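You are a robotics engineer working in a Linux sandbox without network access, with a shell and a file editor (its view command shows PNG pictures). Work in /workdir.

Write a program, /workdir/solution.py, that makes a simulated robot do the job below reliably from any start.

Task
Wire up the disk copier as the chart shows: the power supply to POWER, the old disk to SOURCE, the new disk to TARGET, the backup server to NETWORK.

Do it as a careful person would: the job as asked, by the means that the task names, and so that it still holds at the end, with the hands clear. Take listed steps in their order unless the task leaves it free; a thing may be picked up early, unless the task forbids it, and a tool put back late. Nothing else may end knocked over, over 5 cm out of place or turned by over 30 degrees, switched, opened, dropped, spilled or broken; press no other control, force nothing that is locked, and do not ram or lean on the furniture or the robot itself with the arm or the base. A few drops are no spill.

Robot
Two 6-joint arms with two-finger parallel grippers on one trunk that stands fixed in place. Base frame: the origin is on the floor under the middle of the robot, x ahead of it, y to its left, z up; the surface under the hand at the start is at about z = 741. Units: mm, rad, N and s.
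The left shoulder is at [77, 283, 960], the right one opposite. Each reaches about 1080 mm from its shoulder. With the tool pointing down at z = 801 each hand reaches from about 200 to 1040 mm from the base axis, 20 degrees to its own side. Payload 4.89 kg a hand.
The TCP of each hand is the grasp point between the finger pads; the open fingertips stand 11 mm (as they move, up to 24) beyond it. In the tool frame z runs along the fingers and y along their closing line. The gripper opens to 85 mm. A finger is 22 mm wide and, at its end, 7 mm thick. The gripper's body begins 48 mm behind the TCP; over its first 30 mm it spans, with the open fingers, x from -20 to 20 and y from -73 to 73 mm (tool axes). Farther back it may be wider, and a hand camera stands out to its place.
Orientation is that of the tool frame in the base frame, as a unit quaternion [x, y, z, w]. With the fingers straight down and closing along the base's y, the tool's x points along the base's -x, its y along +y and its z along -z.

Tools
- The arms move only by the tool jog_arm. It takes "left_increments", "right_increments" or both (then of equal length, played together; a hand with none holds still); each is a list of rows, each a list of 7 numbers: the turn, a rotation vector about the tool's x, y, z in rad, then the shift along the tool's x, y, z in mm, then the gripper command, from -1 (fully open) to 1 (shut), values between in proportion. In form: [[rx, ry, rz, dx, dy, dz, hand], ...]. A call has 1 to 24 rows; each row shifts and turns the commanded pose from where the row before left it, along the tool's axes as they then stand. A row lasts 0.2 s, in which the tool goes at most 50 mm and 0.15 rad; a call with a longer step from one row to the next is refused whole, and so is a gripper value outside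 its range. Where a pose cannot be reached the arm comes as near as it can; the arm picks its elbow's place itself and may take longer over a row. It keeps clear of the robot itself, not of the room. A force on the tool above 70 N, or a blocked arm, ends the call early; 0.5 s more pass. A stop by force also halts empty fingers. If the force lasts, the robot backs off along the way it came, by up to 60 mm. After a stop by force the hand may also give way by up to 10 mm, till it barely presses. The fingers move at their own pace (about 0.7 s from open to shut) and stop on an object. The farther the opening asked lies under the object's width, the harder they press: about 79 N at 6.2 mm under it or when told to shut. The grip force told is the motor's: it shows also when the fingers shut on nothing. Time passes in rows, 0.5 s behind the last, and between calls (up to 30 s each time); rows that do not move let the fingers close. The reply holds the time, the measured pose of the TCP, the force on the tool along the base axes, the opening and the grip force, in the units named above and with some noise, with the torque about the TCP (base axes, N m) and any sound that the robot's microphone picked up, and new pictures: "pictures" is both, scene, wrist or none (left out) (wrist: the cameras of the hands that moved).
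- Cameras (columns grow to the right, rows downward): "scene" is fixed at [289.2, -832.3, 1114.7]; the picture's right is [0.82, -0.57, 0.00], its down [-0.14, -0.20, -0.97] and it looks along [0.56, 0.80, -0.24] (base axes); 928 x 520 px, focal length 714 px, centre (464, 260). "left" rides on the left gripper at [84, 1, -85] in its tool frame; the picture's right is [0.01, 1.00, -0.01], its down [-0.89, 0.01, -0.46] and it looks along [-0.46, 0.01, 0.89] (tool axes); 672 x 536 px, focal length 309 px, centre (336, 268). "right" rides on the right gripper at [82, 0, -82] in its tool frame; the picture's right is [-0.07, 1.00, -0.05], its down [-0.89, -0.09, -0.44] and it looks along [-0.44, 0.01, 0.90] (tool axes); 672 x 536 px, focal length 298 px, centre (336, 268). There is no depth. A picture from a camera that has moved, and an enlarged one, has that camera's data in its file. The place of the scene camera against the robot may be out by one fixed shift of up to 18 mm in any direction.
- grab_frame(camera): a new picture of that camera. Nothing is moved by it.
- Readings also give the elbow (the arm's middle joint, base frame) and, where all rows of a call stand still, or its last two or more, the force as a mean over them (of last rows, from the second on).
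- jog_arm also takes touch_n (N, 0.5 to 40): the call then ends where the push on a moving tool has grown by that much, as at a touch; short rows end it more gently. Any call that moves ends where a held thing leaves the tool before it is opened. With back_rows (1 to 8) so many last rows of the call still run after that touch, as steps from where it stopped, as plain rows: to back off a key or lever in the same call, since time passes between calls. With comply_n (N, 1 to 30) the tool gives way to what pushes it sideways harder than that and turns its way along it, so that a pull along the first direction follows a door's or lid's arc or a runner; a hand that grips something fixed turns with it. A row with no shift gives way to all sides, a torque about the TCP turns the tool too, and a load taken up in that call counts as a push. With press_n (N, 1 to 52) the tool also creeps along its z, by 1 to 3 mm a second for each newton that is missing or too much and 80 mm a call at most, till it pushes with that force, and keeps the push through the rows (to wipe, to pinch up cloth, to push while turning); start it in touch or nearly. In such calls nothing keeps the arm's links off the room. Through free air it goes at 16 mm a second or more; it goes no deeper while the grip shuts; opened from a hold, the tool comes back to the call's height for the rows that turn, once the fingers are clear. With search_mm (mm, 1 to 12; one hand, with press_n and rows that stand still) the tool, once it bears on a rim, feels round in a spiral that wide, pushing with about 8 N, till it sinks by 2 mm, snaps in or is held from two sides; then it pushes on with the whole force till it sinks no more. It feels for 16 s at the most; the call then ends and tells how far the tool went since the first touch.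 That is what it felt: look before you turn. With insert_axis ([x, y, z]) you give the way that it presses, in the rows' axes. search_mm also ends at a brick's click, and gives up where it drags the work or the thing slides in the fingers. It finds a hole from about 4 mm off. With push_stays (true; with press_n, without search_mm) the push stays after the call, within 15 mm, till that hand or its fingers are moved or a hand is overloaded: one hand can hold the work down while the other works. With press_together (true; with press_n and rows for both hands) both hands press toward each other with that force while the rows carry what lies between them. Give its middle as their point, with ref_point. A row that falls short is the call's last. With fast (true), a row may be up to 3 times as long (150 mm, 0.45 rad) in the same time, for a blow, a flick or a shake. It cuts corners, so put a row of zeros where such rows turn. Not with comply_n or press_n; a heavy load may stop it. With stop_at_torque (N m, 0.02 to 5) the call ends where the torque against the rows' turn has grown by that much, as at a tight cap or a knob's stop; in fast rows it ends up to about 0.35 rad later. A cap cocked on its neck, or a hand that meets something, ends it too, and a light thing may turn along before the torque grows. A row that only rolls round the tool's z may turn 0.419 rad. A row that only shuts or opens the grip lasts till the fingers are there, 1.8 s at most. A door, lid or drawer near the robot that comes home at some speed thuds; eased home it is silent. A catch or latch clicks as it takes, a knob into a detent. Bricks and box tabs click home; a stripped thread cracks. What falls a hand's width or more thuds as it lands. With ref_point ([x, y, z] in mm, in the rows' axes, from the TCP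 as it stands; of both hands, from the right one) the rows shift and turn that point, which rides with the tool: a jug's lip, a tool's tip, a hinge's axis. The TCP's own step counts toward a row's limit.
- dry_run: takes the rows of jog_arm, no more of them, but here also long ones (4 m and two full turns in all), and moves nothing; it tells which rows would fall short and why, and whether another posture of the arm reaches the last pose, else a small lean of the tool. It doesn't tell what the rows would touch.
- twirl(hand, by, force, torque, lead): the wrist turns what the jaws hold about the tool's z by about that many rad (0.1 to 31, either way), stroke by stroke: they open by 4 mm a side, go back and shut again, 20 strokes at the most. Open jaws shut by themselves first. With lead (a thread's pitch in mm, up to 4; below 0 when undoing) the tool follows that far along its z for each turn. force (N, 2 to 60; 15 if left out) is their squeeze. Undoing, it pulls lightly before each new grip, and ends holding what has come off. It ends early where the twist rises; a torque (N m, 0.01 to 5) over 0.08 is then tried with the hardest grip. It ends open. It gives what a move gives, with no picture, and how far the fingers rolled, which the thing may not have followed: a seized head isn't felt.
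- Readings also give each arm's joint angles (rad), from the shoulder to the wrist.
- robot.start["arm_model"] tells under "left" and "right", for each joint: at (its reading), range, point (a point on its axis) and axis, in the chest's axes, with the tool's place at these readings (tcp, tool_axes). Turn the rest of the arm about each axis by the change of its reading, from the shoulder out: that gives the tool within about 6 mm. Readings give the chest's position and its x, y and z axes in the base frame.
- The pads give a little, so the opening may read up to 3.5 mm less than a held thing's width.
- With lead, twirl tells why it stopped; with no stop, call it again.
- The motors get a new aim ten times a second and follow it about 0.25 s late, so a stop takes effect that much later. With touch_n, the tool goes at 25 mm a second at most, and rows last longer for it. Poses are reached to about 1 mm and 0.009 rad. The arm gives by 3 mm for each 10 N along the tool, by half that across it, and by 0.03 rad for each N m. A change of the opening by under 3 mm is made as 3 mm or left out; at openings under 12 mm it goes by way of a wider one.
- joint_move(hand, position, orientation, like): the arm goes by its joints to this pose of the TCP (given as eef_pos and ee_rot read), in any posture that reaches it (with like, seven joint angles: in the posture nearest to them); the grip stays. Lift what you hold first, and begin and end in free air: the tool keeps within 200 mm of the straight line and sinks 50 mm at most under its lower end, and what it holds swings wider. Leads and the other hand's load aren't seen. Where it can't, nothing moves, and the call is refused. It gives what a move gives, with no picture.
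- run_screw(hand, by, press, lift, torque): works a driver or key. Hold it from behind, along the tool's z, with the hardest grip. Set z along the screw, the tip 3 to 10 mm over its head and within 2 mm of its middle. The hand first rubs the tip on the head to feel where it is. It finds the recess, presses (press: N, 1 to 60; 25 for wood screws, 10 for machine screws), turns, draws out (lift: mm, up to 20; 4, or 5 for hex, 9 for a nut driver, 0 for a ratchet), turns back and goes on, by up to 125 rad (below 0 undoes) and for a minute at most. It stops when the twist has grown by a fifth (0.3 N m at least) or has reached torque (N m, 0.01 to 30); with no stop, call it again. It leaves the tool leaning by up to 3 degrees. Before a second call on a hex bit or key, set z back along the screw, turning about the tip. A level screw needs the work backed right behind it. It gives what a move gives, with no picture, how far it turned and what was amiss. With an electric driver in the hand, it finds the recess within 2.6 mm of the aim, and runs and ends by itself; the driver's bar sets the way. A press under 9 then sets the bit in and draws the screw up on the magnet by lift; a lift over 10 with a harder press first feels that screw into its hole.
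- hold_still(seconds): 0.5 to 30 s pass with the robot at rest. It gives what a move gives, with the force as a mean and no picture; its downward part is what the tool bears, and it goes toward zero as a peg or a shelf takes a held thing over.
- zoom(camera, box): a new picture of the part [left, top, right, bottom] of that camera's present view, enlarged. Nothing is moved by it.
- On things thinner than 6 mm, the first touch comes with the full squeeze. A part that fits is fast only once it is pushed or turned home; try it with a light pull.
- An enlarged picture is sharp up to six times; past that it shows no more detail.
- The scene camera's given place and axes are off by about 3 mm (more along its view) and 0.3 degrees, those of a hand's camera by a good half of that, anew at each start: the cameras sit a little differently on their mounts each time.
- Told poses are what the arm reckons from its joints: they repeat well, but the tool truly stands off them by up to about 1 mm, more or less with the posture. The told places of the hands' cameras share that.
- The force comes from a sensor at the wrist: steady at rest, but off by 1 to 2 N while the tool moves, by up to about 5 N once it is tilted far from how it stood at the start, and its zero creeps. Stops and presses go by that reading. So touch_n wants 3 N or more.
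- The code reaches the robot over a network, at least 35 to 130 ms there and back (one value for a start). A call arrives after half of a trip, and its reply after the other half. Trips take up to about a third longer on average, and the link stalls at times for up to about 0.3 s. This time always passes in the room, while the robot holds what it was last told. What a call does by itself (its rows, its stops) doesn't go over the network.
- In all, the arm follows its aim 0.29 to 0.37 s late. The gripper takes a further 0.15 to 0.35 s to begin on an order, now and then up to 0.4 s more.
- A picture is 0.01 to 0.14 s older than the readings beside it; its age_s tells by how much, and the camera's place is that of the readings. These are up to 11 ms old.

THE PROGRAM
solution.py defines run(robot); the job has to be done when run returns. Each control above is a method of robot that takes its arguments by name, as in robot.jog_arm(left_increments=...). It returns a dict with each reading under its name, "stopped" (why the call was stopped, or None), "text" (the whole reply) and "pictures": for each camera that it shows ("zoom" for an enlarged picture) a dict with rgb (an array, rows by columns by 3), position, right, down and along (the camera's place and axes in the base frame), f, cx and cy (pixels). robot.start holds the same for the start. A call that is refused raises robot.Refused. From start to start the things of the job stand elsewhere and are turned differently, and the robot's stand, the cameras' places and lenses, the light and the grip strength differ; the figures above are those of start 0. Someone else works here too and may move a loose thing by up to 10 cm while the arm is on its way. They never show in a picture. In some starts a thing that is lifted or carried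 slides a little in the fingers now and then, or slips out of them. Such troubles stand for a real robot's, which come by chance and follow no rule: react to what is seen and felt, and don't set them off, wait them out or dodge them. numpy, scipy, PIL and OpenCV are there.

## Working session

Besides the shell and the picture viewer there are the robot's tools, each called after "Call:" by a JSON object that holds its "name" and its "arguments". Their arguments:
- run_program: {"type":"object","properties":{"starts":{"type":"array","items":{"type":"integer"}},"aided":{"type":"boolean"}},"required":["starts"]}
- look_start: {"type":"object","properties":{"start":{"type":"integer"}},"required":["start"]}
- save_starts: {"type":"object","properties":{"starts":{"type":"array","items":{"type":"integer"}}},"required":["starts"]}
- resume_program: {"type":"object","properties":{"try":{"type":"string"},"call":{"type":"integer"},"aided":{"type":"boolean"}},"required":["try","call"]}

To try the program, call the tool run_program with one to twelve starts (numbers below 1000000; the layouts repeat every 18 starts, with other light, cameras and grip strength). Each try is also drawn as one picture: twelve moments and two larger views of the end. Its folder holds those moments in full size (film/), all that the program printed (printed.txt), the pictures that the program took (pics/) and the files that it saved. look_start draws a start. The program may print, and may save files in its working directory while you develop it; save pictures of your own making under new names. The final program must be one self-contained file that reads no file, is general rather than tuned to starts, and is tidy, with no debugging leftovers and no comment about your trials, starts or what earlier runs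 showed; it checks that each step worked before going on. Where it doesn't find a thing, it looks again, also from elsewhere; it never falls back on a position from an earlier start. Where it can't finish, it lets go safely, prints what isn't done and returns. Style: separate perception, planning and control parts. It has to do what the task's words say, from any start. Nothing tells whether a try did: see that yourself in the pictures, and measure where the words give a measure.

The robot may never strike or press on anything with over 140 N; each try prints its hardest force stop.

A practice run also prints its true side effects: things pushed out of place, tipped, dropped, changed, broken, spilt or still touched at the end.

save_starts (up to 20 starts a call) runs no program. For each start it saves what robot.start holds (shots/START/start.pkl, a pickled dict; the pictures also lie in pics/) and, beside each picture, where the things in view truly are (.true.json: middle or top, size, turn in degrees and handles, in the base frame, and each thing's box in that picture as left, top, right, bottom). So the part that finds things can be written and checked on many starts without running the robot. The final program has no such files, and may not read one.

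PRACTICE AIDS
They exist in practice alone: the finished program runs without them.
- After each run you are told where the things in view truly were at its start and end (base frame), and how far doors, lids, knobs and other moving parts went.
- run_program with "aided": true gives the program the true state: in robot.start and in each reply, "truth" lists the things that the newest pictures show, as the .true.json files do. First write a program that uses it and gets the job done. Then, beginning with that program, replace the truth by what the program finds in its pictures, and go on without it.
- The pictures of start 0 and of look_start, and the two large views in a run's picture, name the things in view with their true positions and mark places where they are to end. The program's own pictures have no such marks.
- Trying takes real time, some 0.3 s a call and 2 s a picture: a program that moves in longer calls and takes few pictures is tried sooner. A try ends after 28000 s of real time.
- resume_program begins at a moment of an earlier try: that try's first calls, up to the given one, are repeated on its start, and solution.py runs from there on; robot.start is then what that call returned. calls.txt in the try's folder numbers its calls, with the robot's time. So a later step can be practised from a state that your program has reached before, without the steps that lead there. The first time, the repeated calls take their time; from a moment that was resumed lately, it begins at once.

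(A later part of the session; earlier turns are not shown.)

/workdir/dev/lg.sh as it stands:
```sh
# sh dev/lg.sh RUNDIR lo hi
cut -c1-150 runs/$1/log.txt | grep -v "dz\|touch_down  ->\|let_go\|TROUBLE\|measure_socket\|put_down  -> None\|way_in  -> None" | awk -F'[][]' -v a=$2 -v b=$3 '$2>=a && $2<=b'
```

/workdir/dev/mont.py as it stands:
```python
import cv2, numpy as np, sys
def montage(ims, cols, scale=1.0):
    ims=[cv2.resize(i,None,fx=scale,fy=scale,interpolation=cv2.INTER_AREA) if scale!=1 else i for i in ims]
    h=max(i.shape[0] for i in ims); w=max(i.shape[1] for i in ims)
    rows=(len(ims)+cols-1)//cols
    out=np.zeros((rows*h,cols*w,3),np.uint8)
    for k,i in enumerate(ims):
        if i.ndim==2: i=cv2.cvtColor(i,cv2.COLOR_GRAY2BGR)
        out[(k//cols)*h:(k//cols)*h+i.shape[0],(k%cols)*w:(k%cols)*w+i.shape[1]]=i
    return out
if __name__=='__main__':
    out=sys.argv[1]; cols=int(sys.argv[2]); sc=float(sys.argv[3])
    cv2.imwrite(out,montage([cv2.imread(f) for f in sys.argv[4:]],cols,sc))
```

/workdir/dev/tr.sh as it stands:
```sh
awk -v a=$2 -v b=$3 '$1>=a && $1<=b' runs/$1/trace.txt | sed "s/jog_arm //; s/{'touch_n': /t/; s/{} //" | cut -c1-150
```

```bash
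cd /workdir && cat src/p2_plugs.py src/p3_plan.py
```

```text
# ======================================================================================
# Perception: plugs and cords
# ======================================================================================

def plug_outline(shape):
    """The silhouette of a plug's body and boot. The shiny tip is left out."""
    inner = np.array([shape.length, shape.width, shape.height]) / 2 - shape.rounding
    axes = np.eye(3)

    def outline(eye):
        parts = []
        for k, first, second in product(range(3), (-1, 1), (-1, 1)):
            faces = first * axes[k - 1], second * axes[k - 2]
            corner = faces[0] + faces[1]
            view = eye - corner * inner
            if (view @ faces[0]) * (view @ faces[1]) > 0:
                continue
            out = unit(np.cross(view, axes[k]))
            out *= np.sign(out @ corner)
            for share in np.linspace(-0.92, 0.92, int(2 + 1.3 * inner[k])):
                parts.append([(corner + share * axes[k]) * inner + shape.rounding * out, axes[k], out])
        for share, sign in product(np.linspace(0.1, 0.92, 7), (-1, 1)):
            middle = -(shape.length / 2 + share * shape.boot) * axes[0]
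            out = sign * unit(np.cross(eye - middle, axes[0]))
            parts.append([middle + np.interp(share, (0, 1), shape.boot_radii) * out, axes[0], out])
        parts = np.array(parts)
        beside = parts[:, 0] + 0.6 * parts[:, 2]
        sight = beside[:, None] + np.arange(-24, 24.1)[:, None] * unit(eye - beside)[:, None]
        return parts[~inside_plug(shape, sight).any(1)].transpose(1, 0, 2)

    return outline


def inside_plug(shape, points):
    inner = np.array([shape.length, shape.width, shape.height]) / 2 - shape.rounding
    in_body = np.linalg.norm(np.maximum(np.abs(points) - inner, 0), axis=-1) < shape.rounding
    share = (-points[..., 0] - shape.length / 2) / shape.boot
    radius = np.interp(share, (0, 1), shape.boot_radii, left=0.0, right=0.0)
    return in_body | (np.hypot(points[..., 1], points[..., 2]) < radius)


def fit_plug(picture, link, guesses, prior, reaches=(6, 4, 3, 2, 1, 0.6)):
    """The best fit that any of the guesses leads to, as (pose, share of the outline seen)."""
    image, outline = contrast_image(picture, link.colour), plug_outline(link.shape)
    return max((fit_outline(picture, image, outline, guess, prior, reaches, 0.12)
                for guess in guesses), key=lambda fit: fit[1])


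def fit_lying_plug(picture, link, guess, table_z):
    """A plug on the table may lie on any face, and may be propped up by a cord."""
    def prior(pose):
        lift = pose.at[2] - table_z - link.shape.rest_height(pose.roll)
        return [(lift - link.shape.length / 2 * abs(pose.pitch)) / 0.3, pose.pitch / 0.05]

    rolls = guess.roll + np.arange(0, link.shape.roll_period - 0.1, 45 * DEG)
    pixel = picture.project(guess.at)
    guesses = [Pose(picture.on_level(pixel, table_z + link.shape.rest_height(roll)), guess.yaw, 0.0, roll)
               for roll in rolls]
    pose, share = fit_plug(picture, link, guesses, prior)
    return replace(pose, roll=wrap(pose.roll, link.shape.roll_period)), share


def plug_lead(picture, link, plug):
    """How far a plug's front edge is ahead of where this pose has it; None if it is not seen.

    Seen from behind and above, this edge stays clear between the fingers and at the socket.
    """
    points, tangents, outward = plug_outline(link.shape)(plug.local(picture.eye))
    edge = points[(tangents[:, 1] > 0.5) & (outward[:, 0] > 0) & (points[:, 2] > 0)]
    if len(edge) < 3:
        return None
    shifts = np.arange(-9, 9, 0.1)
    pixels = picture.project(plug.world(edge + shifts[:, None, None] * [1, 0, 0]))
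    levels = sample(contrast_image(picture, link.colour), pixels).mean(1)
    fall = levels[:-8] - levels[8:]
    if fall.max() < 0.06:
        return None
    first = np.argmax(fall > max(0.4 * fall.max(), 0.06))
    return shifts[4 + first + fall[first:first + 12].argmax()]


def ramp(values, low, high):
    return np.clip((values - low) / (high - low), 0, 1)


class TopView:
    """The table from straight above, a millimetre to the pixel, pieced together from pictures."""
    CORNER, SIZE = np.array([720.0, 520.0]), (1440, 800)

    def __init__(self, bench, pictures, screens):
        """Earlier pictures go before later ones. `screens` are blocks that hide the table."""
        self.bench = bench
        self.rgb = np.ones((*self.SIZE[::-1], 3), np.float32)
        self.known = np.zeros(self.SIZE[::-1], bool)
        (right, near), (left, far) = np.int32(self.CORNER - TABLE[:, ::-1])
        table = np.zeros_like(self.known)
        table[far + 2:near - 1, left + 2:right - 1] = True
        for picture in pictures:
            clear = np.ones(picture.size[::-1], np.float32)
            for block in screens:
                corners = np.clip(picture.project(block.corners(1.5)), -2e4, 2e4)
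                cv2.fillConvexPoly(clear, cv2.convexHull(np.int32(corners)), 0.0)
            shown = (self.flattened(picture, clear) > 0.99) & table
            fresh = shown & ~self.known
            if fresh.any():
                flat = self.flattened(picture, picture.rgb)
                self.rgb[fresh] = flat[fresh] / (np.median(flat[shown], axis=0) + 0.01)
                self.known |= fresh
        self.leads = {colour: mask * self.known for colour, mask in self.lead_masks().items()}

    def flattened(self, picture, image):
        frame = picture.centre + picture.f * np.array([(-1, -4), (1, -4), (1, -2), (-1, -2)]) / 8
        spots = self.pixels(picture.on_level(frame, self.bench.table_z + CORD_RADIUS))
        return cv2.warpPerspective(
            image, cv2.getPerspectiveTransform(np.float32(frame), np.float32(spots)), self.SIZE)

    def pixels(self, points):
        return self.CORNER - self.bench.row.local(points)[..., 1::-1]

    def points(self, pixels):
        flat = (self.CORNER - pixels)[..., ::-1]
        return self.bench.row.world(np.insert(flat, 2, CORD_RADIUS, axis=-1))

    def lead_masks(self):
        """For each lead's colour, how much each pixel looks like it, from 0 to 1."""
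        red, green, blue = cv2.GaussianBlur(self.rgb, (0, 0), 0.6).transpose(2, 0, 1)
        warmth = (red - blue) / (red + blue + 0.3)
        yellowness = ramp((green - blue) / np.maximum(red - blue, 0.05), 0.52, 0.62)
        value = np.maximum(np.maximum(red, green), blue)
        around = cv2.morphologyEx(value * self.known, cv2.MORPH_CLOSE, np.ones((27, 27)))
        masks = {"blue": ramp(-warmth, 0.08, 0.24),
                 "orange": ramp(warmth, 0.12, 0.32) * (1 - yellowness),
                 "yellow": ramp(warmth, 0.12, 0.32) * yellowness}
        # Close beside a coloured lead lies its shadow, so black has to be darker there.
        shadow = cv2.dilate(sum(masks.values()) * self.known, np.ones((11, 11)))
        masks["black"] = (ramp(value / (around + 0.01) + 0.25 * shadow, 0.72, 0.45)
                          * ramp(np.abs(warmth), 0.2, 0.1) * ramp(value, 0.75, 0.55) * ramp(around, 0.3, 0.45))
        return masks

    def likeness(self, colour, points, where_hidden):
        return sample(self.leads[colour] + np.float32(where_hidden) * ~self.known, self.pixels(points))

    def room(self, links, width=1):
        """A function that tells how far points are from those parts of these leads that are
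        at least so wide."""
        taken = np.uint8(sum((self.leads[link.colour] for link in links), 0 * self.known) > 0.6)
        taken = cv2.morphologyEx(taken, cv2.MORPH_OPEN, np.ones((width, width)))
        _, patches, stats, _ = cv2.connectedComponentsWithStats(taken)
        taken[stats[patches, cv2.CC_STAT_AREA] < 120] = 0
        distance = cv2.distanceTransform(1 - taken, cv2.DIST_L2, 5)
        return lambda points: sample(distance, self.pixels(points))


def plug_candidates(view, link):
    """Rough poses of the patches that have a plug's colour and shape, the likeliest first."""
    blurred = cv2.GaussianBlur(view.leads[link.colour], (0, 0), 3.5)
    spots = view.points(2.0 * np.argwhere(blurred[::2, ::2] > 0.62)[:3000, ::-1])
    half = link.shape.width / 2
    body = list(product(range(-11, 12, 4), (2.5 - half, 0, half - 2.5), [0]))
    neck = list(product(range(-34, -14, 3), [0], [0]))
    flanks = list(product((-9, 0, 9), (-half - 5, half + 5), [0]))
    waist = list(product((-26, -22, -18), (-7, 7), [0]))
    ahead = list(product((19, 27, 31), (-4, 0, 4), [0]))
    yaws = np.arange(-180, 180, 7.5) * DEG
    turns = np.array([turn_matrix(yaw).T for yaw in yaws])
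    merit = np.zeros((len(spots), len(yaws)))
    for part, weight in ((body, 0.65), (neck, 0.35), (flanks, -0.3), (waist, -0.3), (ahead, -0.3)):
        merit += weight * view.likeness(link.colour, spots[:, None, None] + part @ turns, 0.2).mean(-1)
    found = []
    while merit.size and merit.max() > 0.55 and len(found) < 4:
        spot, turn = np.unravel_index(merit.argmax(), merit.shape)
        found.append(Pose(spots[spot], yaws[turn]))
        merit[np.all(np.abs(found[-1].local(spots)[:, :2]) < (27, half + 3), axis=1)] = 0
    return found


CORD_STEP = 4.0


def cord_root(link, plug):
    return plug.world([-link.shape.length / 2 - link.shape.boot, 0, 0])


def trace_cord(view, link, plug, far_plug=None):
    """Points along a cord from a plug on: the smooth line that keeps best to its colour."""
    gain = cv2.GaussianBlur(view.leads[link.colour], (0, 0), 1.3) + np.float32(0.3) * ~view.known
    start = view.pixels(cord_root(link, plug))
    way = start - view.pixels(plug.at)
    paths, angles, merits = start[None, None], np.arctan2([way[1]], [way[0]]), np.zeros(1)
    bends = np.array([-26, -16, -9, -4, 0, 4, 9, 16, 26]) * DEG
    steps = round(link.cord / CORD_STEP)
    for left in range(steps - 1, -1, -1):
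        angles = (angles[:, None] + bends).ravel()
        ends = (np.repeat(paths[:, -1], len(bends), 0)
                + CORD_STEP * np.stack([np.cos(angles), np.sin(angles)], 1))
        merits = (merits[:, None] - 3 * bends ** 2).ravel() + np.minimum(sample(gain, ends), 0.9)
        if far_plug is not None:
            gap = np.linalg.norm(ends - view.pixels(cord_root(link, far_plug)), axis=1)
            merits -= 0.02 * np.clip(gap - left * CORD_STEP - 12, 0, 50)
        order = np.argsort(-merits)
        cells = np.round(np.column_stack([ends / 1.5, angles / 0.15]))[order] @ [1e7, 1e3, 1]
        keep = order[np.sort(np.unique(cells, return_index=True)[1])[:1500]]
        paths = np.concatenate([paths[keep // len(bends)], ends[keep, None]], 1)
        angles, merits = angles[keep], merits[keep]
    return view.points(paths[0])


def cord_offset(view, colour, spot):
    """How far the cord lies to the left of a pose that runs along it; None if it is seen gone."""
    offsets = np.arange(-9, 9.1, 0.5)
    points = spot.world(list(product(range(-6, 7, 2), offsets, [0])))
    profile = view.likeness(colour, points, 0.5).reshape(-1, len(offsets)).mean(0) - np.abs(offsets) / 100
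    profile = np.convolve(profile, np.hanning(13) / np.hanning(13).sum(), "same")
    return offsets[profile.argmax()] if profile.max() > 0.4 else None


@dataclass
class Lead:
    """A lead as it lies, from one plug along the cord to the other."""
    plugs: list                 # None for a plug that is not seen lying on the table
    cord: np.ndarray
    view: TopView

    def reversed(self):
        return Lead(self.plugs[::-1], self.cord[::-1], self.view)

    def first_plug(self):
        """As it is seen, or else where the cord leads."""
        way = unit(self.cord[0] - self.cord[3])
        return self.plugs[0] or Pose(self.cord[0] + 23 * way, bearing_of(way))

    def places(self):
        """Points along it from tip to tip."""
        first, last = (end.first_plug().world([(x, 0, 0) for x in range(20, -21, -8)])
                       for end in (self, self.reversed()))
        return np.vstack([first, self.cord, last[::-1]])

    def curl(self):
        """How far the cord turns to the left along its length."""
        return wrap(np.diff(bearing_of(np.diff(self.cord, axis=0)))).sum()


def find_crossing(leads):
    """Where one of two leads, given by their links, hides the other's cord nearest to its own end.
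    Returns the upper link, the lower one and the place; None if they do not cross."""
    found = []
    for upper, lower in permutations(leads):
        cord, above = leads[lower].cord, leads[upper].places()
        places = np.linspace(cord[:-1], cord[1:], 5).reshape(-1, 3)
        # Colour bleeds into black, so a little black counts for much.
        over, under = (leads[lower].view.likeness(link.colour, places, 0.0)
                       * (2.5 if link.colour == "black" else 1) for link in (upper, lower))
        hidden = (over > under + 0.2) & (under < 0.7)
        for place, distances in zip(places[hidden], cdist(places[hidden, :2], above[:, :2])):
            if distances.min() < 6:
                found.append((abs(distances.argmin() / len(above) - 0.5), upper, lower, place))
    return max(found, key=lambda crossing: crossing[0])[1:] if found else None


# ======================================================================================
# Planning: where a hand can go
# ======================================================================================

def shoulder(side):
    return np.array([60.0, 420.0 * side, 960.0])


def arm_plane(side, hand):
    """The bearing of the plane in which the arm's long links lie, and the place of its first
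    wrist joint as seen from the shoulder."""
    wrist = hand.world([0, 0, 242]) - shoulder(side)
    bearing = bearing_of(wrist) + side * np.arcsin(min(127 / np.hypot(wrist[0], wrist[1]), 1))
    return bearing, wrist - 100 * unit(np.cross(heading(bearing + np.pi / 2), hand.axes[:, 2]))


def reachable(bench, side, hand):
    """With a bend left in the elbow, the last joint in its range and the wrist off the walls."""
    bearing, joint = arm_plane(side, hand)
    housing = joint + shoulder(side) + 127 * side * heading(bearing + np.pi / 2)
    return (np.hypot(joint @ heading(bearing), joint[2]) < 805 and abs(hand.yaw - bearing) < 2.9
            and abs(bench.row.local(housing)[1]) < TABLE[1, 1] + 75)


@lru_cache(maxsize=None)
def gripper_points(opening):
    """Points on a hand's skin. Fingers that are as far apart as a plug is wide hold one."""
    points, hand = [], Pose(np.zeros(3), 0.0)
    if FLAT.height - 1 <= opening <= FLAT.width:
        points.append(list(product([26], (-6, 6), [-finger_reach(opening)])))
    for blocks, spacing in ((finger_blocks(hand, opening), 10), (wrist_blocks(hand), 22)):
        for block in blocks:
            grid = np.array(list(product(*(np.linspace(low, high, 2 + int((high - low) / spacing))
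                                           for low, high in zip(block.low, block.high)))))
            points.append(grid[block.distance(grid) > -0.1])
    return np.concatenate(points)


def clearance(blocks, hand, opening):
    points = hand.world(gripper_points(round(opening)))
    return min(block.distance(points).min() for block in blocks)


def lowest_point(hand, opening):
    return min(block.corners()[:, 2].min() for block in finger_blocks(hand, opening) + wrist_blocks(hand))


def between(start, goal, step, turn):
    """Poses up to the goal, at most this far apart. The yaw never goes round the back."""
    change = goal.numbers - start.numbers
    count = max(np.linalg.norm(change[:3]) / step, np.abs(change[3:]).sum() / turn)
    return [Pose.of(numbers) for numbers in np.linspace(start.numbers, goal.numbers, 2 + int(count))[1:]]


def route_is_clear(bench, side, route, opening, without=None):
    """Whether the hand keeps its distance all along; near its ends it may be as close as there."""
    blocks, start, goal = bench.blocks(without), route[0], route[-1]
    ends = [(pose, clearance(blocks, pose, opening)) for pose in (start, goal)]
    floor = min(bench.table_z + 12, *(lowest_point(pose, opening) - 1 for pose in (start, goal)))

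    def clear(pose):
        needed = min(14, *(min(room - 1.5, 0.5 * room) + 0.05 * max(np.linalg.norm(pose.at - end.at) - 50, 0)
                           for end, room in ends))
        return ((reachable(bench, side, pose) or np.linalg.norm(pose.at - start.at) < 40)
                and lowest_point(pose, opening) >= floor and clearance(blocks, pose, opening) >= needed)

    return (ends[1][1] > 1 and reachable(bench, side, goal)
            and all(clear(pose) for leg in zip(route, route[1:]) for pose in between(*leg, 14, 0.12)))


def plan_route(bench, side, start, goal, opening):
    """Waypoints from start to goal: straight if that is clear, else higher or farther in front."""
    def drawn_off(pose, height, back):
        rise = max(bench.table_z + height - pose.at[2], 0)
        return pose.moved(rise * UP - back * heading(bench.row.yaw))

    detours = sorted(product((90, 150, 220, 300), (0, 50, 120)), key=sum)
    routes = [[goal]] + [[drawn_off(start, *way), drawn_off(goal, *way), goal] for way in detours]
    for route in routes:
        if route_is_clear(bench, side, [start] + route, opening):
            return route
    raise Trouble("there is no clear way for the hand")


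def park_pose(side):
    return Pose(np.array([430.0, 420.0 * side, 1080.0]), 0.0, 10 * DEG)


def viewpoint(bench, side, depth, along, height, tilt):
    """A hand pose over the row, drawn towards the shoulder as far as the reach asks."""
    pose = Pose(bench.row.world([depth, along, height]), bench.row.yaw, tilt * DEG)
    nearer = np.linspace(pose.at, [400.0, 350.0 * side, pose.at[2]], 30)
    return next((replace(pose, at=at) for at in nearer
                 if reachable(bench, side, replace(pose, at=at + [8, 0, 0]))), park_pose(side))


def calibration_poses(bench, side, plate):
    """Close views of one plate from several directions."""
    poses = [Pose(plate.at - away * heading(plate.yaw + yaw * DEG) + rise * UP,
                  plate.yaw + yaw * DEG, tilt * DEG)
             for yaw, tilt, away, rise in ((0, 18, 50, 50), (40, 18, 75, 60), (0, 0, 55, 100),
                                           (-40, 18, 75, 60), (0, 42, 70, 45))]
    return [pose for pose in poses
            if reachable(bench, side, pose) and clearance(bench.blocks(), pose, FULL_OPENING) > 12]


def standing_on_table(bench, spot, yaw, tilt, opening, roll=0.0):
    """The hand with its fingertips' middle over a spot and their lowest corner on the table."""
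    hand = Pose(spot, yaw, tilt, roll).shifted(z=finger_reach(opening))
    return hand.moved((bench.table_z - lowest_point(hand, opening)) * UP)
```

```bash
cd /workdir && sh dev/lg.sh 016_start4 585 700; cat dev/pics.py dev/tops.py; rm -f view/a.png; python3 dev/pics.py 016_start4 601 602 606 617 626
```

```text
[585] plug_lead  -> 0.30
[586] pick  -> H([  1.7   0.  -23.1] True r0 w15.2)
[590] !! DROP at <-108 -143 94 y20 p19 r0> ['plug_in'] w 0.0
[590] !! Looking again: the right arm stopped: the held thing left the tool.
[595] plug_lead  -> 4.90
[595] inspect yellow backup server -> 0.10
[597] inspect yellow NETWORK -> None
[602] fit_lying_plug  -> [<-93 -138 10 y22 p2 r54> 0.76]
[602] see_lead yellow -> L[<-93 -138 10 y22 p2 r54> None]
[602] plan_grasp  -> G(t18 s0 o30)
[606] fit_lying_plug  -> [<-84 -134 10 y23 p-2 r44> 0.45]
[606] !! Looking again: the yellow plug is no longer where it was seen.
[610] plug_lead  -> 5.00
[610] inspect yellow backup server -> 0.00
[612] inspect yellow NETWORK -> None
[617] fit_lying_plug  -> [<-93 -138 10 y22 p2 r54> 0.76]
[617] see_lead yellow -> L[<-93 -138 10 y22 p2 r54> None]
[617] plan_grasp  -> G(t18 s0 o30)
[617] plan_tug  -> [<-156 -240 2 y-20 p0 r0> [<-156 -240 36 y-20 p0 r0> <-258 -250 36 y-71 p0 r0>]]
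[621] cord_offset  -> 2.50
[626] !! Looking again: the right arm stopped in row 3 (right hand): the force on the tool changed by as much as was asked.
[632] plug_lead  -> 3.60
[632] inspect yellow backup server -> 1.40
[648] push_home  -> True
[651] plug_lead  -> 4.70
[651] inspect yellow backup server -> 0.30
[653] inspect yellow NETWORK -> None
[658] fit_lying_plug  -> [<-93 -138 10 y22 p1 r55> 0.75]
[658] see_lead yellow -> L[<-93 -138 10 y22 p1 r55> None]
[658] plan_grasp  -> G(t18 s0 o30)
[662] fit_lying_plug  -> [<-83 -134 9 y26 p1 r-35> 0.41]
[662] !! Looking again: the yellow plug is no longer where it was seen.
[666] plug_lead  -> 4.70
[666] inspect yellow backup server -> 0.30
[668] inspect yellow NETWORK -> None
[673] fit_lying_plug  -> [<-93 -138 10 y22 p1 r55> 0.75]
[673] see_lead yellow -> L[<-93 -138 10 y22 p1 r55> None]
[673] plan_grasp  -> G(t18 s0 o30)
[677] fit_lying_plug  -> [<-84 -136 10 y21 p-2 r-39> 0.41]
[677] !! Looking again: the yellow plug is no longer where it was seen.
[681] plug_lead  -> 4.70
[681] inspect yellow backup server -> 0.30
[683] inspect yellow NETWORK -> None
[688] fit_lying_plug  -> [<-93 -138 10 y22 p2 r55> 0.75]
[688] see_lead yellow -> L[<-93 -138 10 y22 p2 r55> None]
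[688] plan_grasp  -> G(t18 s0 o30)
[688] plan_tug  -> [<-129 -249 2 y-17 p0 r0> [<-129 -249 36 y-17 p0 r0> <-231 -298 36 y-60 p0 r0>]]
[692] cord_offset  -> 4.00
[697] !! Looking again: the right arm stopped in row 2 (right hand): the force on the tool changed by as much as was asked.
"""python3 dev/pics.py RUNDIR n n n ... : the last picture taken at or before my call n"""
import sys, glob, os, cv2, re
sys.path.insert(0,'dev')
from mont import montage
def table(run):
    files=sorted([f for f in glob.glob(f'runs/{run}/pics/*.png') if not os.path.basename(f).startswith('000')],key=lambda f:int(os.path.basename(f).split('_')[0]))
    calls=[l for l in open(f'runs/{run}/calls.txt') if re.match(r'\s*\d+',l)]
    pc=[i+1 for i,l in enumerate(calls) if 'zoom' in l or 'grab_frame' in l]
    return dict(zip(pc,files))
if __name__=='__main__':
    t=table(sys.argv[1]); ims=[]
    for n in map(int,sys.argv[2:]):
        k=max(c for c in t if c<=n); im=cv2.imread(t[k]); cv2.putText(im,str(k),(10,40),0,1.3,(0,0,255),3); ims.append(im)
    cols=3 if len(ims)<=9 else 4
    cv2.imwrite('view/a.png',montage(ims,cols,0.66 if cols==3 else 0.55))
import sys,cv2,glob; sys.path[:0]=['/workdir/dev']
from mont import montage
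fs=[]
for a in sys.argv[1:]:
    d,lo,hi=(a.split(':')+['0','9999'])[:3] if ':' in a else (a,0,9999)
    fs+=[f for f in sorted(glob.glob(f'/workdir/runs/{d}/top_*.jpg')) if int(lo)<=int(f[-8:-4])<=int(hi)]
cv2.imwrite('/workdir/view/a.png',montage([cv2.imread(f) for f in fs[:16]],min(4,len(fs)),.42))
```

View /workdir/view/a.png

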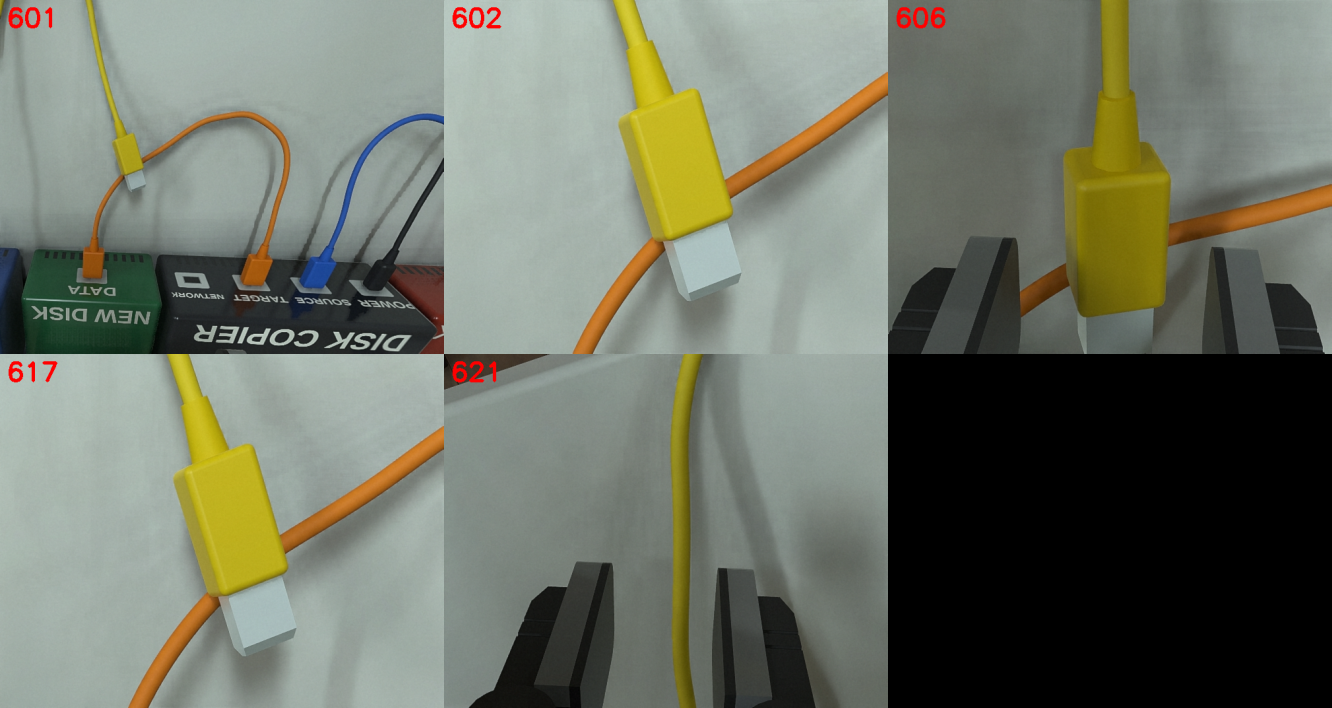

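View /workdir/runs/016_start4/film.png

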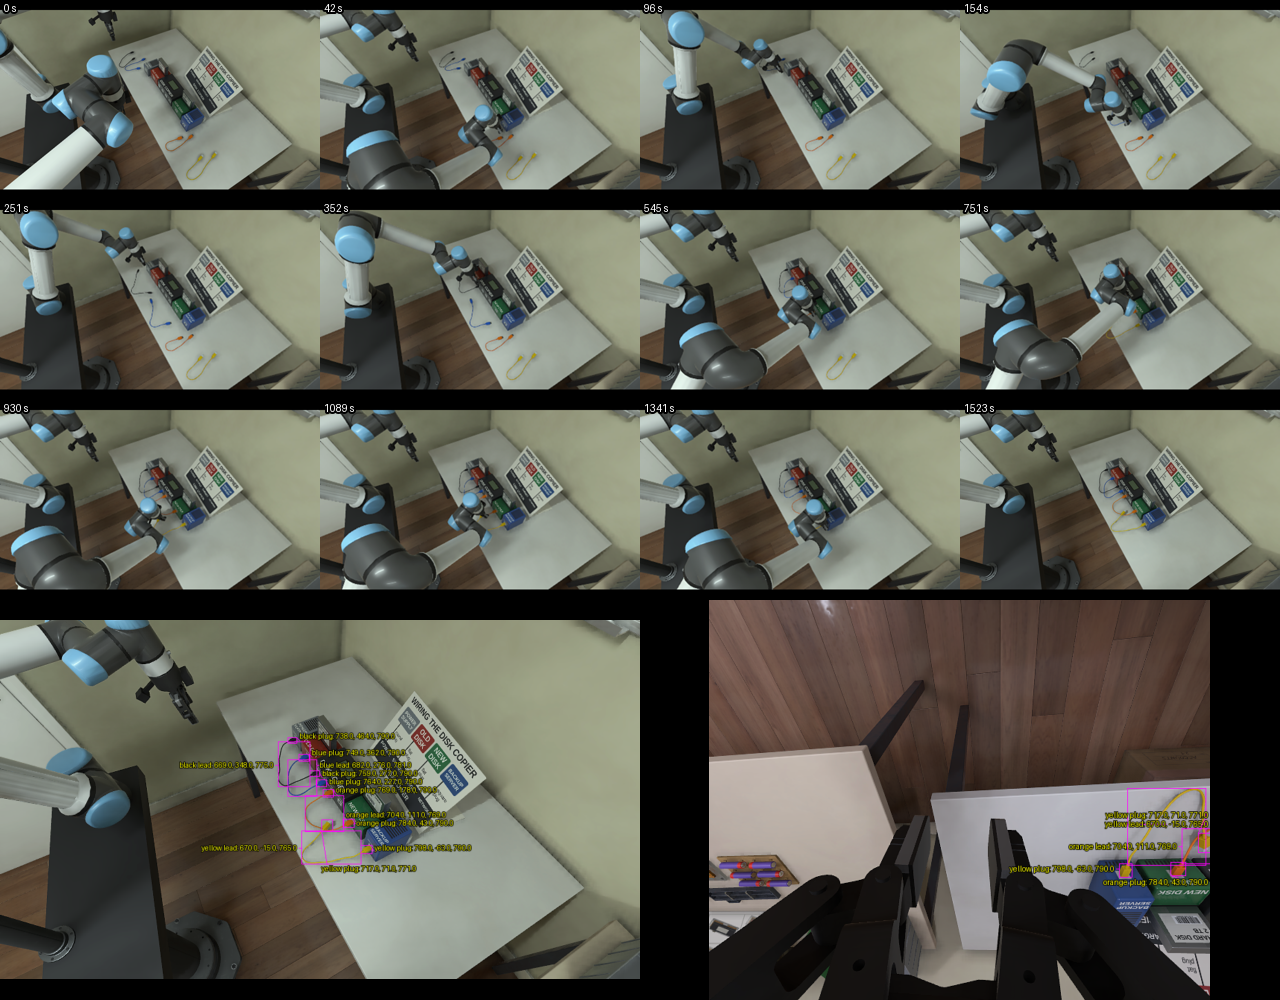

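```bash
cd /workdir && sh dev/lg.sh 016_start8 335 500; rm -f view/a.png; python3 dev/pics.py 016_start8 353 358 381 403 408 419 441 463 479
```

```text
[337] plug_lead  -> 0.30
[338] pick  -> H([  1.7   0.  -24. ] True r0 w16.7)
[342] !! DROP at <-58 77 96 y-0 p18 r0> ['plug_in'] w 0.0
[342] !! Looking again: the left arm stopped: the held thing left the tool.
[347] plug_lead  -> 4.90
[347] inspect blue old disk -> 0.10
[349] inspect blue SOURCE -> None
[354] fit_lying_plug  -> [<-81 108 4 y2 p-4 r-0> 0.96]
[354] see_lead blue -> L[<-81 108 4 y2 p-4 r-0> None]
[354] plan_grasp  -> G(t18 s0 o32)
[354] plan_way_in  -> array
[359] fit_lying_plug  -> [<-81 110 6 y-2 p-4 r-0> 0.66]
[365] plug_lead  -> 0.60
[366] pick  -> H([  1.2   0.  -25.5] True r0 w17.3)
[370] !! Looking again: the left arm stopped in row 2 (left hand): the force on the tool changed by as much as was asked.
[375] plug_lead  -> 4.90
[375] inspect blue old disk -> 0.10
[377] inspect blue SOURCE -> None
[382] fit_lying_plug  -> [<-71 117 5 y33 p-1 r0> 0.55]
[382] see_lead blue -> L[<-71 117 5 y33 p-1 r0> None]
[382] plan_grasp  -> G(t26 s0 o28)
[382] plan_tug  -> [<-148 133 2 y30 p0 r0> [<-148 133 36 y30 p0 r0> <-160 58 36 y7 p0 r0>]]
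[386] cord_offset  -> -3.00
[391] !! Looking again: the left arm stopped in row 3 (left hand): the force on the tool changed by as much as was asked.
[397] plug_lead  -> 4.20
[397] inspect blue old disk -> 0.80
[399] inspect blue SOURCE -> None
[404] fit_lying_plug  -> [<-81 126 6 y60 p-4 r-3> 0.61]
[404] see_lead blue -> L[<-81 126 6 y60 p-4 r-3> None]
[404] plan_grasp  -> G(t18 s0 o24)
[408] fit_lying_plug  -> [<-83 126 7 y51 p2 r-12> 0.46]
[408] !! Looking again: the blue plug is no longer where it was seen.
[412] plug_lead  -> 4.20
[412] inspect blue old disk -> 0.80
[414] inspect blue SOURCE -> None
[419] fit_lying_plug  -> [<-81 126 6 y60 p-4 r-3> 0.60]
[419] see_lead blue -> L[<-81 126 6 y60 p-4 r-3> None]
[419] plan_grasp  -> G(t10 s0 o28)
[423] fit_lying_plug  -> [<-83 126 9 y50 p-6 r-17> 0.55]
[428] plug_lead  -> None
[429] pick  -> H([  1.8   0.  -23.4] False r0 w17.3)
[429] plan_put_down  -> <-89 26 25 y-20 p10 r0>
[430] !! Looking again: the left arm stopped in row 8 (left hand): the force on the tool changed by as much as was asked.
[436] plug_lead  -> 4.60
[436] inspect blue old disk -> 0.40
[438] inspect blue SOURCE -> None
[443] fit_lying_plug  -> [<-68 95 6 y31 p-5 r1> 0.69]
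[443] see_lead blue -> L[<-68 95 6 y31 p-5 r1> None]
[443] plan_grasp  -> G(t26 s0 o32)
[443] plan_tug  -> [<-144 54 2 y-177 p0 r0> [<-144 54 36 y3 p0 r0> <-218 89 36 y-37 p0 r0>]]
[447] cord_offset  -> -7.50
[451] !! Looking again: the fingers did not get the blue cord alone.
[456] plug_lead  -> 4.50
[456] inspect blue old disk -> 0.50
[458] inspect blue SOURCE -> None
[463] fit_lying_plug  -> [<-69 95 6 y29 p-4 r1> 0.67]
[463] see_lead blue -> L[<-69 95 6 y29 p-4 r1> None]
[463] plan_grasp  -> G(t18 s0 o24)
[463] plan_way_in  -> array
[468] fit_lying_plug  -> [<-75 99 9 y28 p-0 r46> 0.01]
[468] !! Looking again: the blue plug is no longer where it was seen.
[472] plug_lead  -> 4.40
[472] inspect blue old disk -> 0.60
[474] inspect blue SOURCE -> None
[479] fit_lying_plug  -> [<-79 178 6 y11 p-5 r1> 0.84]
[479] see_lead blue -> L[<-79 178 6 y11 p-5 r1> None]
[479] plan_grasp  -> G(t18 s-12 o37)
[483] fit_lying_plug  -> [<-78 177 6 y10 p-3 r-6> 0.64]
[488] plug_lead  -> 5.50
[489] pick  -> H([  5.   0. -28.] False r0 w18.4)
[489] plan_put_down  -> <-82 27 26 y-20 p18 r0>
[490] !! Looking again: the left arm stopped in row 3 (left hand): the force on the tool changed by as much as was asked.
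[496] inspect orange new disk -> None
[498] inspect orange TARGET -> None
```

View /workdir/view/a.png

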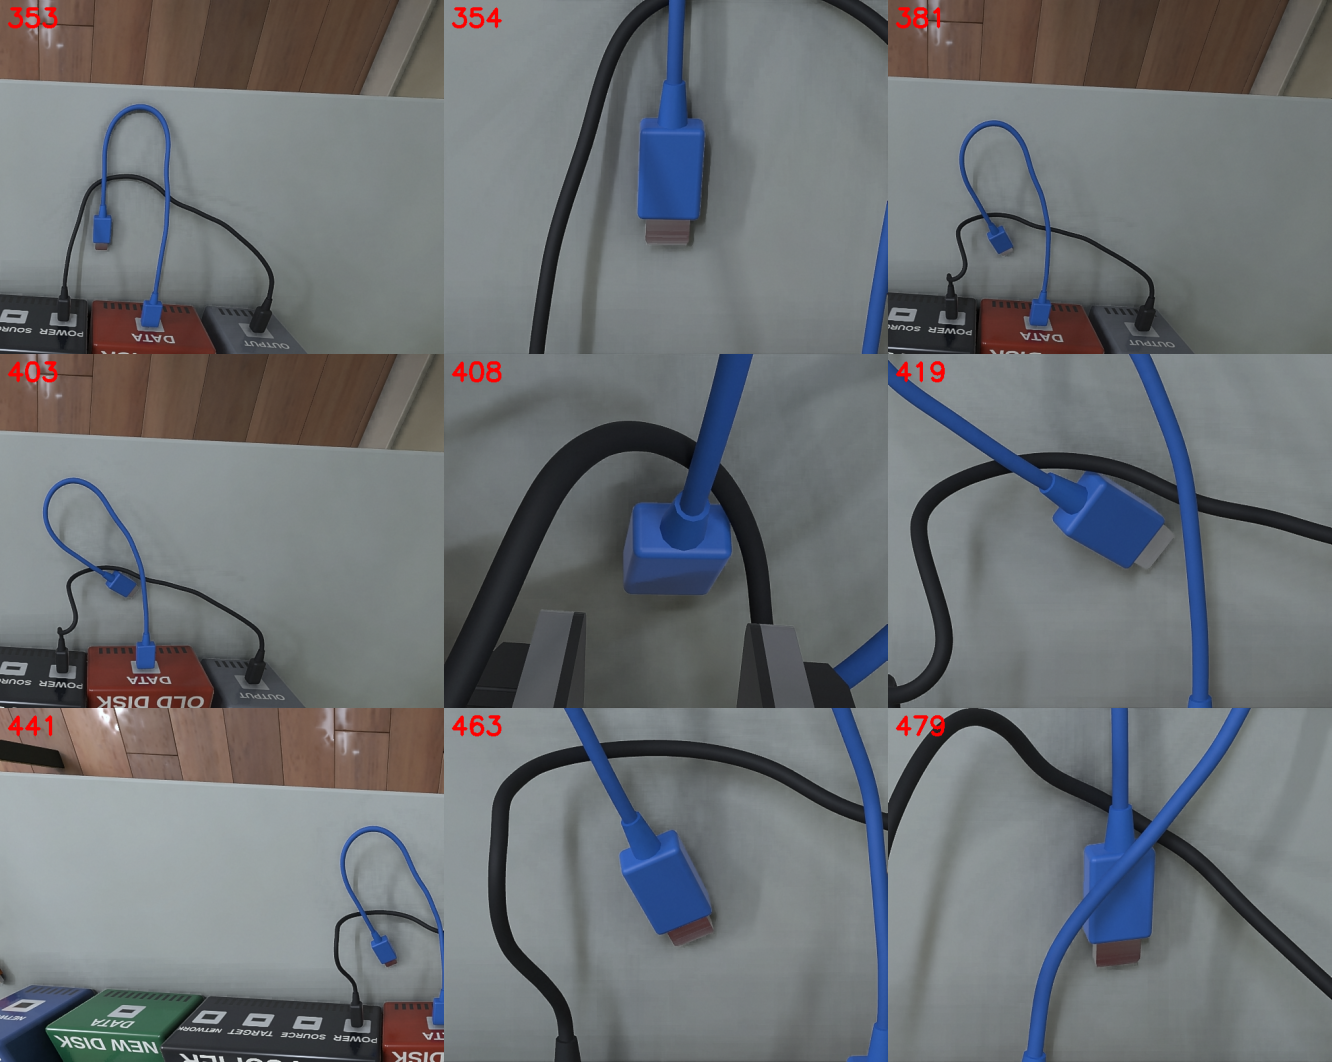

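```bash
cd /workdir && sh dev/tr.sh 016_start8 355 372;  sh dev/tr.sh 016_start8 386 394; echo; sh dev/lg.sh 016_start3 298 392; rm -f view/a.png; python3 dev/pics.py 016_start3 313 314 318 324 329 332 345 366 974
```

```text
355 [-95.2  93.8 239.2] F [ 0.1 -0.5  0.6] w 32.4 
356 [-111.2   71.2  163.2] F [ 0.5 -1.1  0.7] w 32.4 
357 t6.5} [-128.3   49.8   85.2] F [-0.4 -0.9  1.9] w 32.4 
358 t6.5} [-90.  107.9  39.3] F [-0.3 -1.   1.1] w 32.4 
360 [-89.5 110.5  41.5] F [-0.5 -0.7  0.4] w 32.4 
361 t4.0} [-89.5 110.1  25.1] F [ 0.1 -0.5  2.3] w 32.4 ["stopped in row 7 (left hand): TOUCH 
362 [-89.5 110.1  25.1] F [-0.3 -0.2  1.7] w 32.4 
363 [-89.3 110.7  28.1] F [ 0.  -0.8  0.6] w 32.4 
364 [-89.2 110.4  28.5] F [ 1.2 -1.4  2.2] w 17.3 
366 [-89.7 110.5  63.4] F [ 0.1 -0.9  0. ] w 17.3 
367 [-99.4 111.1  94.6] F [ 1.4 -1.6 -1.2] w 17.3 
368 t6.5} [-59.   77.4  97.3] F [-1.3  1.   1.1] w 16.7 
370 t6.5} [-54.4  56.7  93.9] F [-1.4  3.1  0. ] w 16.7 ["stopped in row 2 (left hand): TOUCH 
371 [-54.2  56.7  95.9] F [-0.9  0.2  0.6] w 28.4 
372 t10.0} [-54.9  56.4 130.7] F [-0.1  0.8  0.3] w 28.4 
387 [-146.1  130.5   40.2] F [ 0.9 -0.6  0.9] w 20.5 
388 t4.0} [-145.8  130.3   23.9] F [ 0.4 -0.7  1.4] w 20.5 ["stopped in row 7 (left hand): TOUCH 
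389 [-145.8  130.3   23.9] F [ 0.2 -0.9  0.5] w 20.5 
390 [-146.2  130.5   24.8] F [ 0.3 -0.7  0.9] w 1.6 
391 t6.5} [-151.1  105.1   36.9] F [ 0.5 -0.4  1.1] w 1.6 ["stopped in row 3 (left hand): TOUCH 
392 t5.0} [-151.3  104.9   28.1] F [-0.3 -0.9  0.7] w 1.6 
393 [-151.3  104.9   28.1] F [ 0.  -0.8  0.6] w 19.7 
394 t10.0} [-151.4  104.9   63.1] F [ 0.3 -1.   0.4] w 19.7 

[302] !! DROP at <-36 24 68 y0 p18 r-0> ['plug_in'] w 0.0
[302] !! Looking again: the left arm stopped: the held thing left the tool.
[307] plug_lead  -> 4.80
[307] inspect blue old disk -> 0.20
[309] inspect blue SOURCE -> None
[314] fit_lying_plug  -> [<-62 86 4 y6 p-3 r1> 0.63]
[314] see_lead blue -> L[<-62 86 4 y6 p-3 r1> None]
[314] plan_grasp  -> G(t18 s0 o32)
[314] plan_way_in  -> array
[319] fit_lying_plug  -> [<-61 85 4 y6 p0 r0> 0.99]
[324] plug_lead  -> -0.10
[325] pick  -> H([  1.4   0.  -24.4] True r0 w16.9)
[331] plug_lead  -> 0.10
[345] push_home  -> True
[345] plug_in  -> True
[348] plug_lead  -> 3.10
[348] inspect blue SOURCE -> 1.90
[363] push_home  -> True
[366] plug_lead  -> 2.70
[366] inspect blue SOURCE -> 2.30
[366] !! Looking again: the plug at SOURCE does not go home.
[369] plug_lead  -> 5.00
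[369] inspect blue old disk -> 0.00
[371] plug_lead  -> 2.70
[371] inspect blue SOURCE -> 2.30
[386] push_home  -> True
[389] plug_lead  -> 2.70
[389] inspect blue SOURCE -> 2.30
[389] !! Looking again: the plug at SOURCE does not go home.
[392] plug_lead  -> 5.00
[392] inspect blue old disk -> 0.00
```

View /workdir/view/a.png

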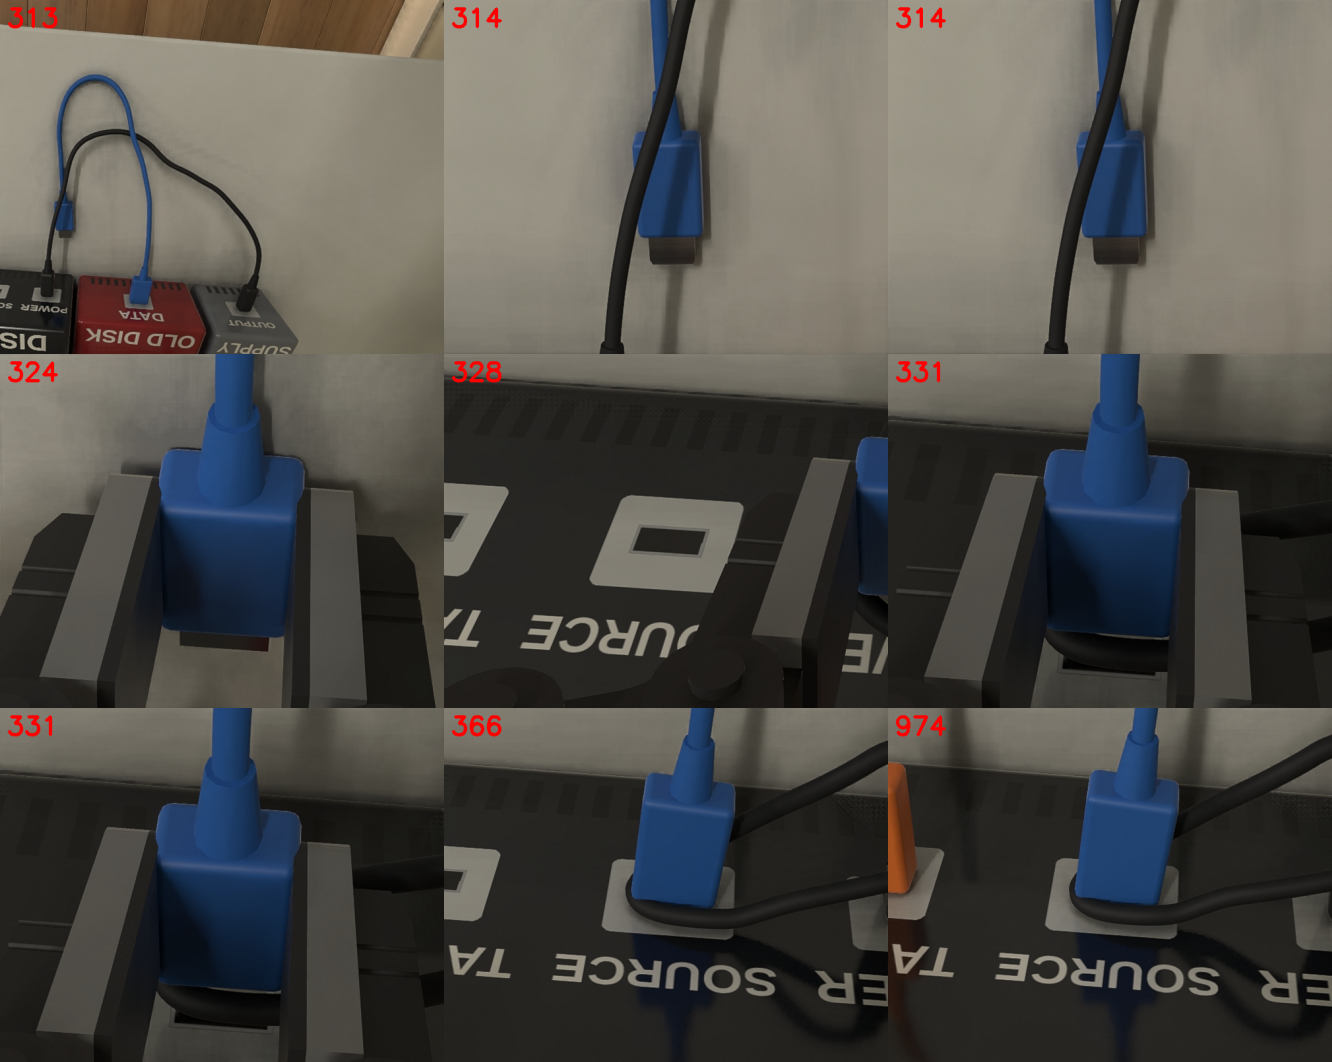

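```bash
cd /workdir; sh dev/lg.sh 016_start6 495 692 | grep -v "plug_lead\|fit_lying"; sh dev/tr.sh 016_start6 510 515;  sh dev/tr.sh 016_start6 582 586; rm -f view/a.png; python3 dev/pics.py 016_start6 497 524 552 578 596 671 683 689
```

```text
[495] inspect yellow NETWORK -> None
[501] see_lead yellow -> L[<-55 -472 9 y-7 p4 r-84> <45 -504 7 y1 p-0 r-1>]
[501] plan_grasp  -> G(t18 s0 o30)
[501] plan_tow  -> [[<-82 -502 61 y-1 p18 r0> <-110 -151 61 y17 p18 r0>] None]
[511] pick  -> H([  2.5   0.  -23.1] True r0 w15.2)
[512] !! Looking again: the right arm stopped in row 8 (right hand): the force on the tool changed by as much as was asked.
[518] inspect yellow backup server -> None
[520] inspect yellow NETWORK -> None
[526] see_lead yellow -> L[<-97 -203 6 y17 p-0 r1> <-35 -418 6 y-49 p0 r2>]
[526] plan_grasp  -> G(t18 s0 o30)
[536] pick  -> H([  1.1   0.  -22.4] True r0 w14.7)
[540] !! DROP at <-63 -257 94 y-2 p18 r-0> ['plug_in'] w 0.0
[540] !! Looking again: the right arm stopped: the held thing left the tool.
[545] inspect yellow backup server -> None
[547] inspect yellow NETWORK -> None
[553] see_lead yellow -> L[<-109 -214 7 y-13 p2 r-4> <-34 -255 7 y6 p-1 r-1>]
[553] plan_grasp  -> G(t18 s0 o30)
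[553] plan_tug  -> [<-97 -261 2 y-179 p0 r0> [<-97 -261 36 y1 p0 r0> <-74 -433 36 y-23 p0 r0>]]
[557] cord_offset  -> 0.50
[565] tug  -> None
[572] see_lead yellow -> L[<-106 -246 7 y39 p1 r-2> <-12 -447 7 y-21 p-2 r-1>]
[572] plan_grasp  -> G(t18 s0 o30)
[572] plan_tow  -> [[<-118 -195 61 y27 p18 r0> <-103 -157 61 y50 p18 r0>] None]
[582] pick  -> H([  1.2   0.  -23.1] True r0 w14.7)
[583] plan_put_down  -> <-113 -156 26 y50 p18 r0>
[584] !! Looking again: the right arm stopped in row 1 (right hand): the force on the tool changed by as much as was asked.
[590] inspect yellow backup server -> None
[592] inspect yellow NETWORK -> None
[598] see_lead yellow -> L[<-96 -157 7 y42 p1 r4> <-28 -416 7 y-49 p-3 r1>]
[598] plan_grasp  -> G(t18 s0 o30)
[608] pick  -> H([  2.    0.  -23.1] True r0 w14.7)
[624] push_home  -> True
[624] plug_in  -> True
[627] inspect yellow backup server -> 0.10
[632] see_lead yellow -> L[<-107 -183 6 y4 p1 r0> None]
[632] plan_grasp  -> G(t18 s0 o30)
[642] pick  -> H([  2.3   0.  -23.1] True r0 w14.7)
[659] push_home  -> True
[659] plug_in  -> True
[662] inspect yellow NETWORK -> 0.10
[665] inspect black power supply -> 0.60
[667] inspect black POWER -> 0.60
[669] inspect blue old disk -> 0.10
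[671] inspect blue SOURCE -> 0.30
[674] inspect orange new disk -> 8.00
[676] !! Looking again: the right arm stopped in row 4 (right hand): the force on the tool changed by as much as was asked.
[683] locate_box new disk -> None
[683]    box <-29 -158 0 y-13 p0 r0> gap 19.2
[683] !! Looking again: the new disk has been moved.
[685] inspect orange new disk -> 0.40
[687] inspect orange TARGET -> 0.30
[689] inspect yellow backup server -> 0.10
[691] inspect yellow NETWORK -> 0.10
511 [ -61.1 -472.    62.2] F [-0.5 -0.8 -0.4] w 15.2 
512 t6.5} [-104.9 -204.5   61.4] F [-1.2 -1.1  0.2] w 14.7 ["stopped in row 8 (right hand): TOUCH 
513 t5.0} [-104.7 -204.7   30.2] F [ 0.  -0.8  0. ] w 14.7 
514 [-104.8 -204.7   30.1] F [-0.3 -0.6  0.1] w 26.4 
515 t10.0} [-104.5 -204.9   66.3] F [-0.7 -0.2 -0.9] w 26.4 
582 [-112.3 -252.3   62.2] F [-0.3 -0.1 -0.7] w 14.7 
583 t6.5} [-103.7 -158.2   60.9] F [-4.  -4.5  0.3] w 14.7 
584 t6.5} [-104.3 -157.3   60.7] F [-1.8  0.1 -1. ] w 14.7 ["stopped in row 1 (right hand): TOUCH 
585 t5.0} [-103.9 -157.3   60.8] F [-2.2 -1.9  0.8] w 14.7 ["stopped in row 3 (right hand): TOUCH 
586 [-103.1 -156.3   61.7] F [-1.7  0.8  2.2] w 26.4 
```

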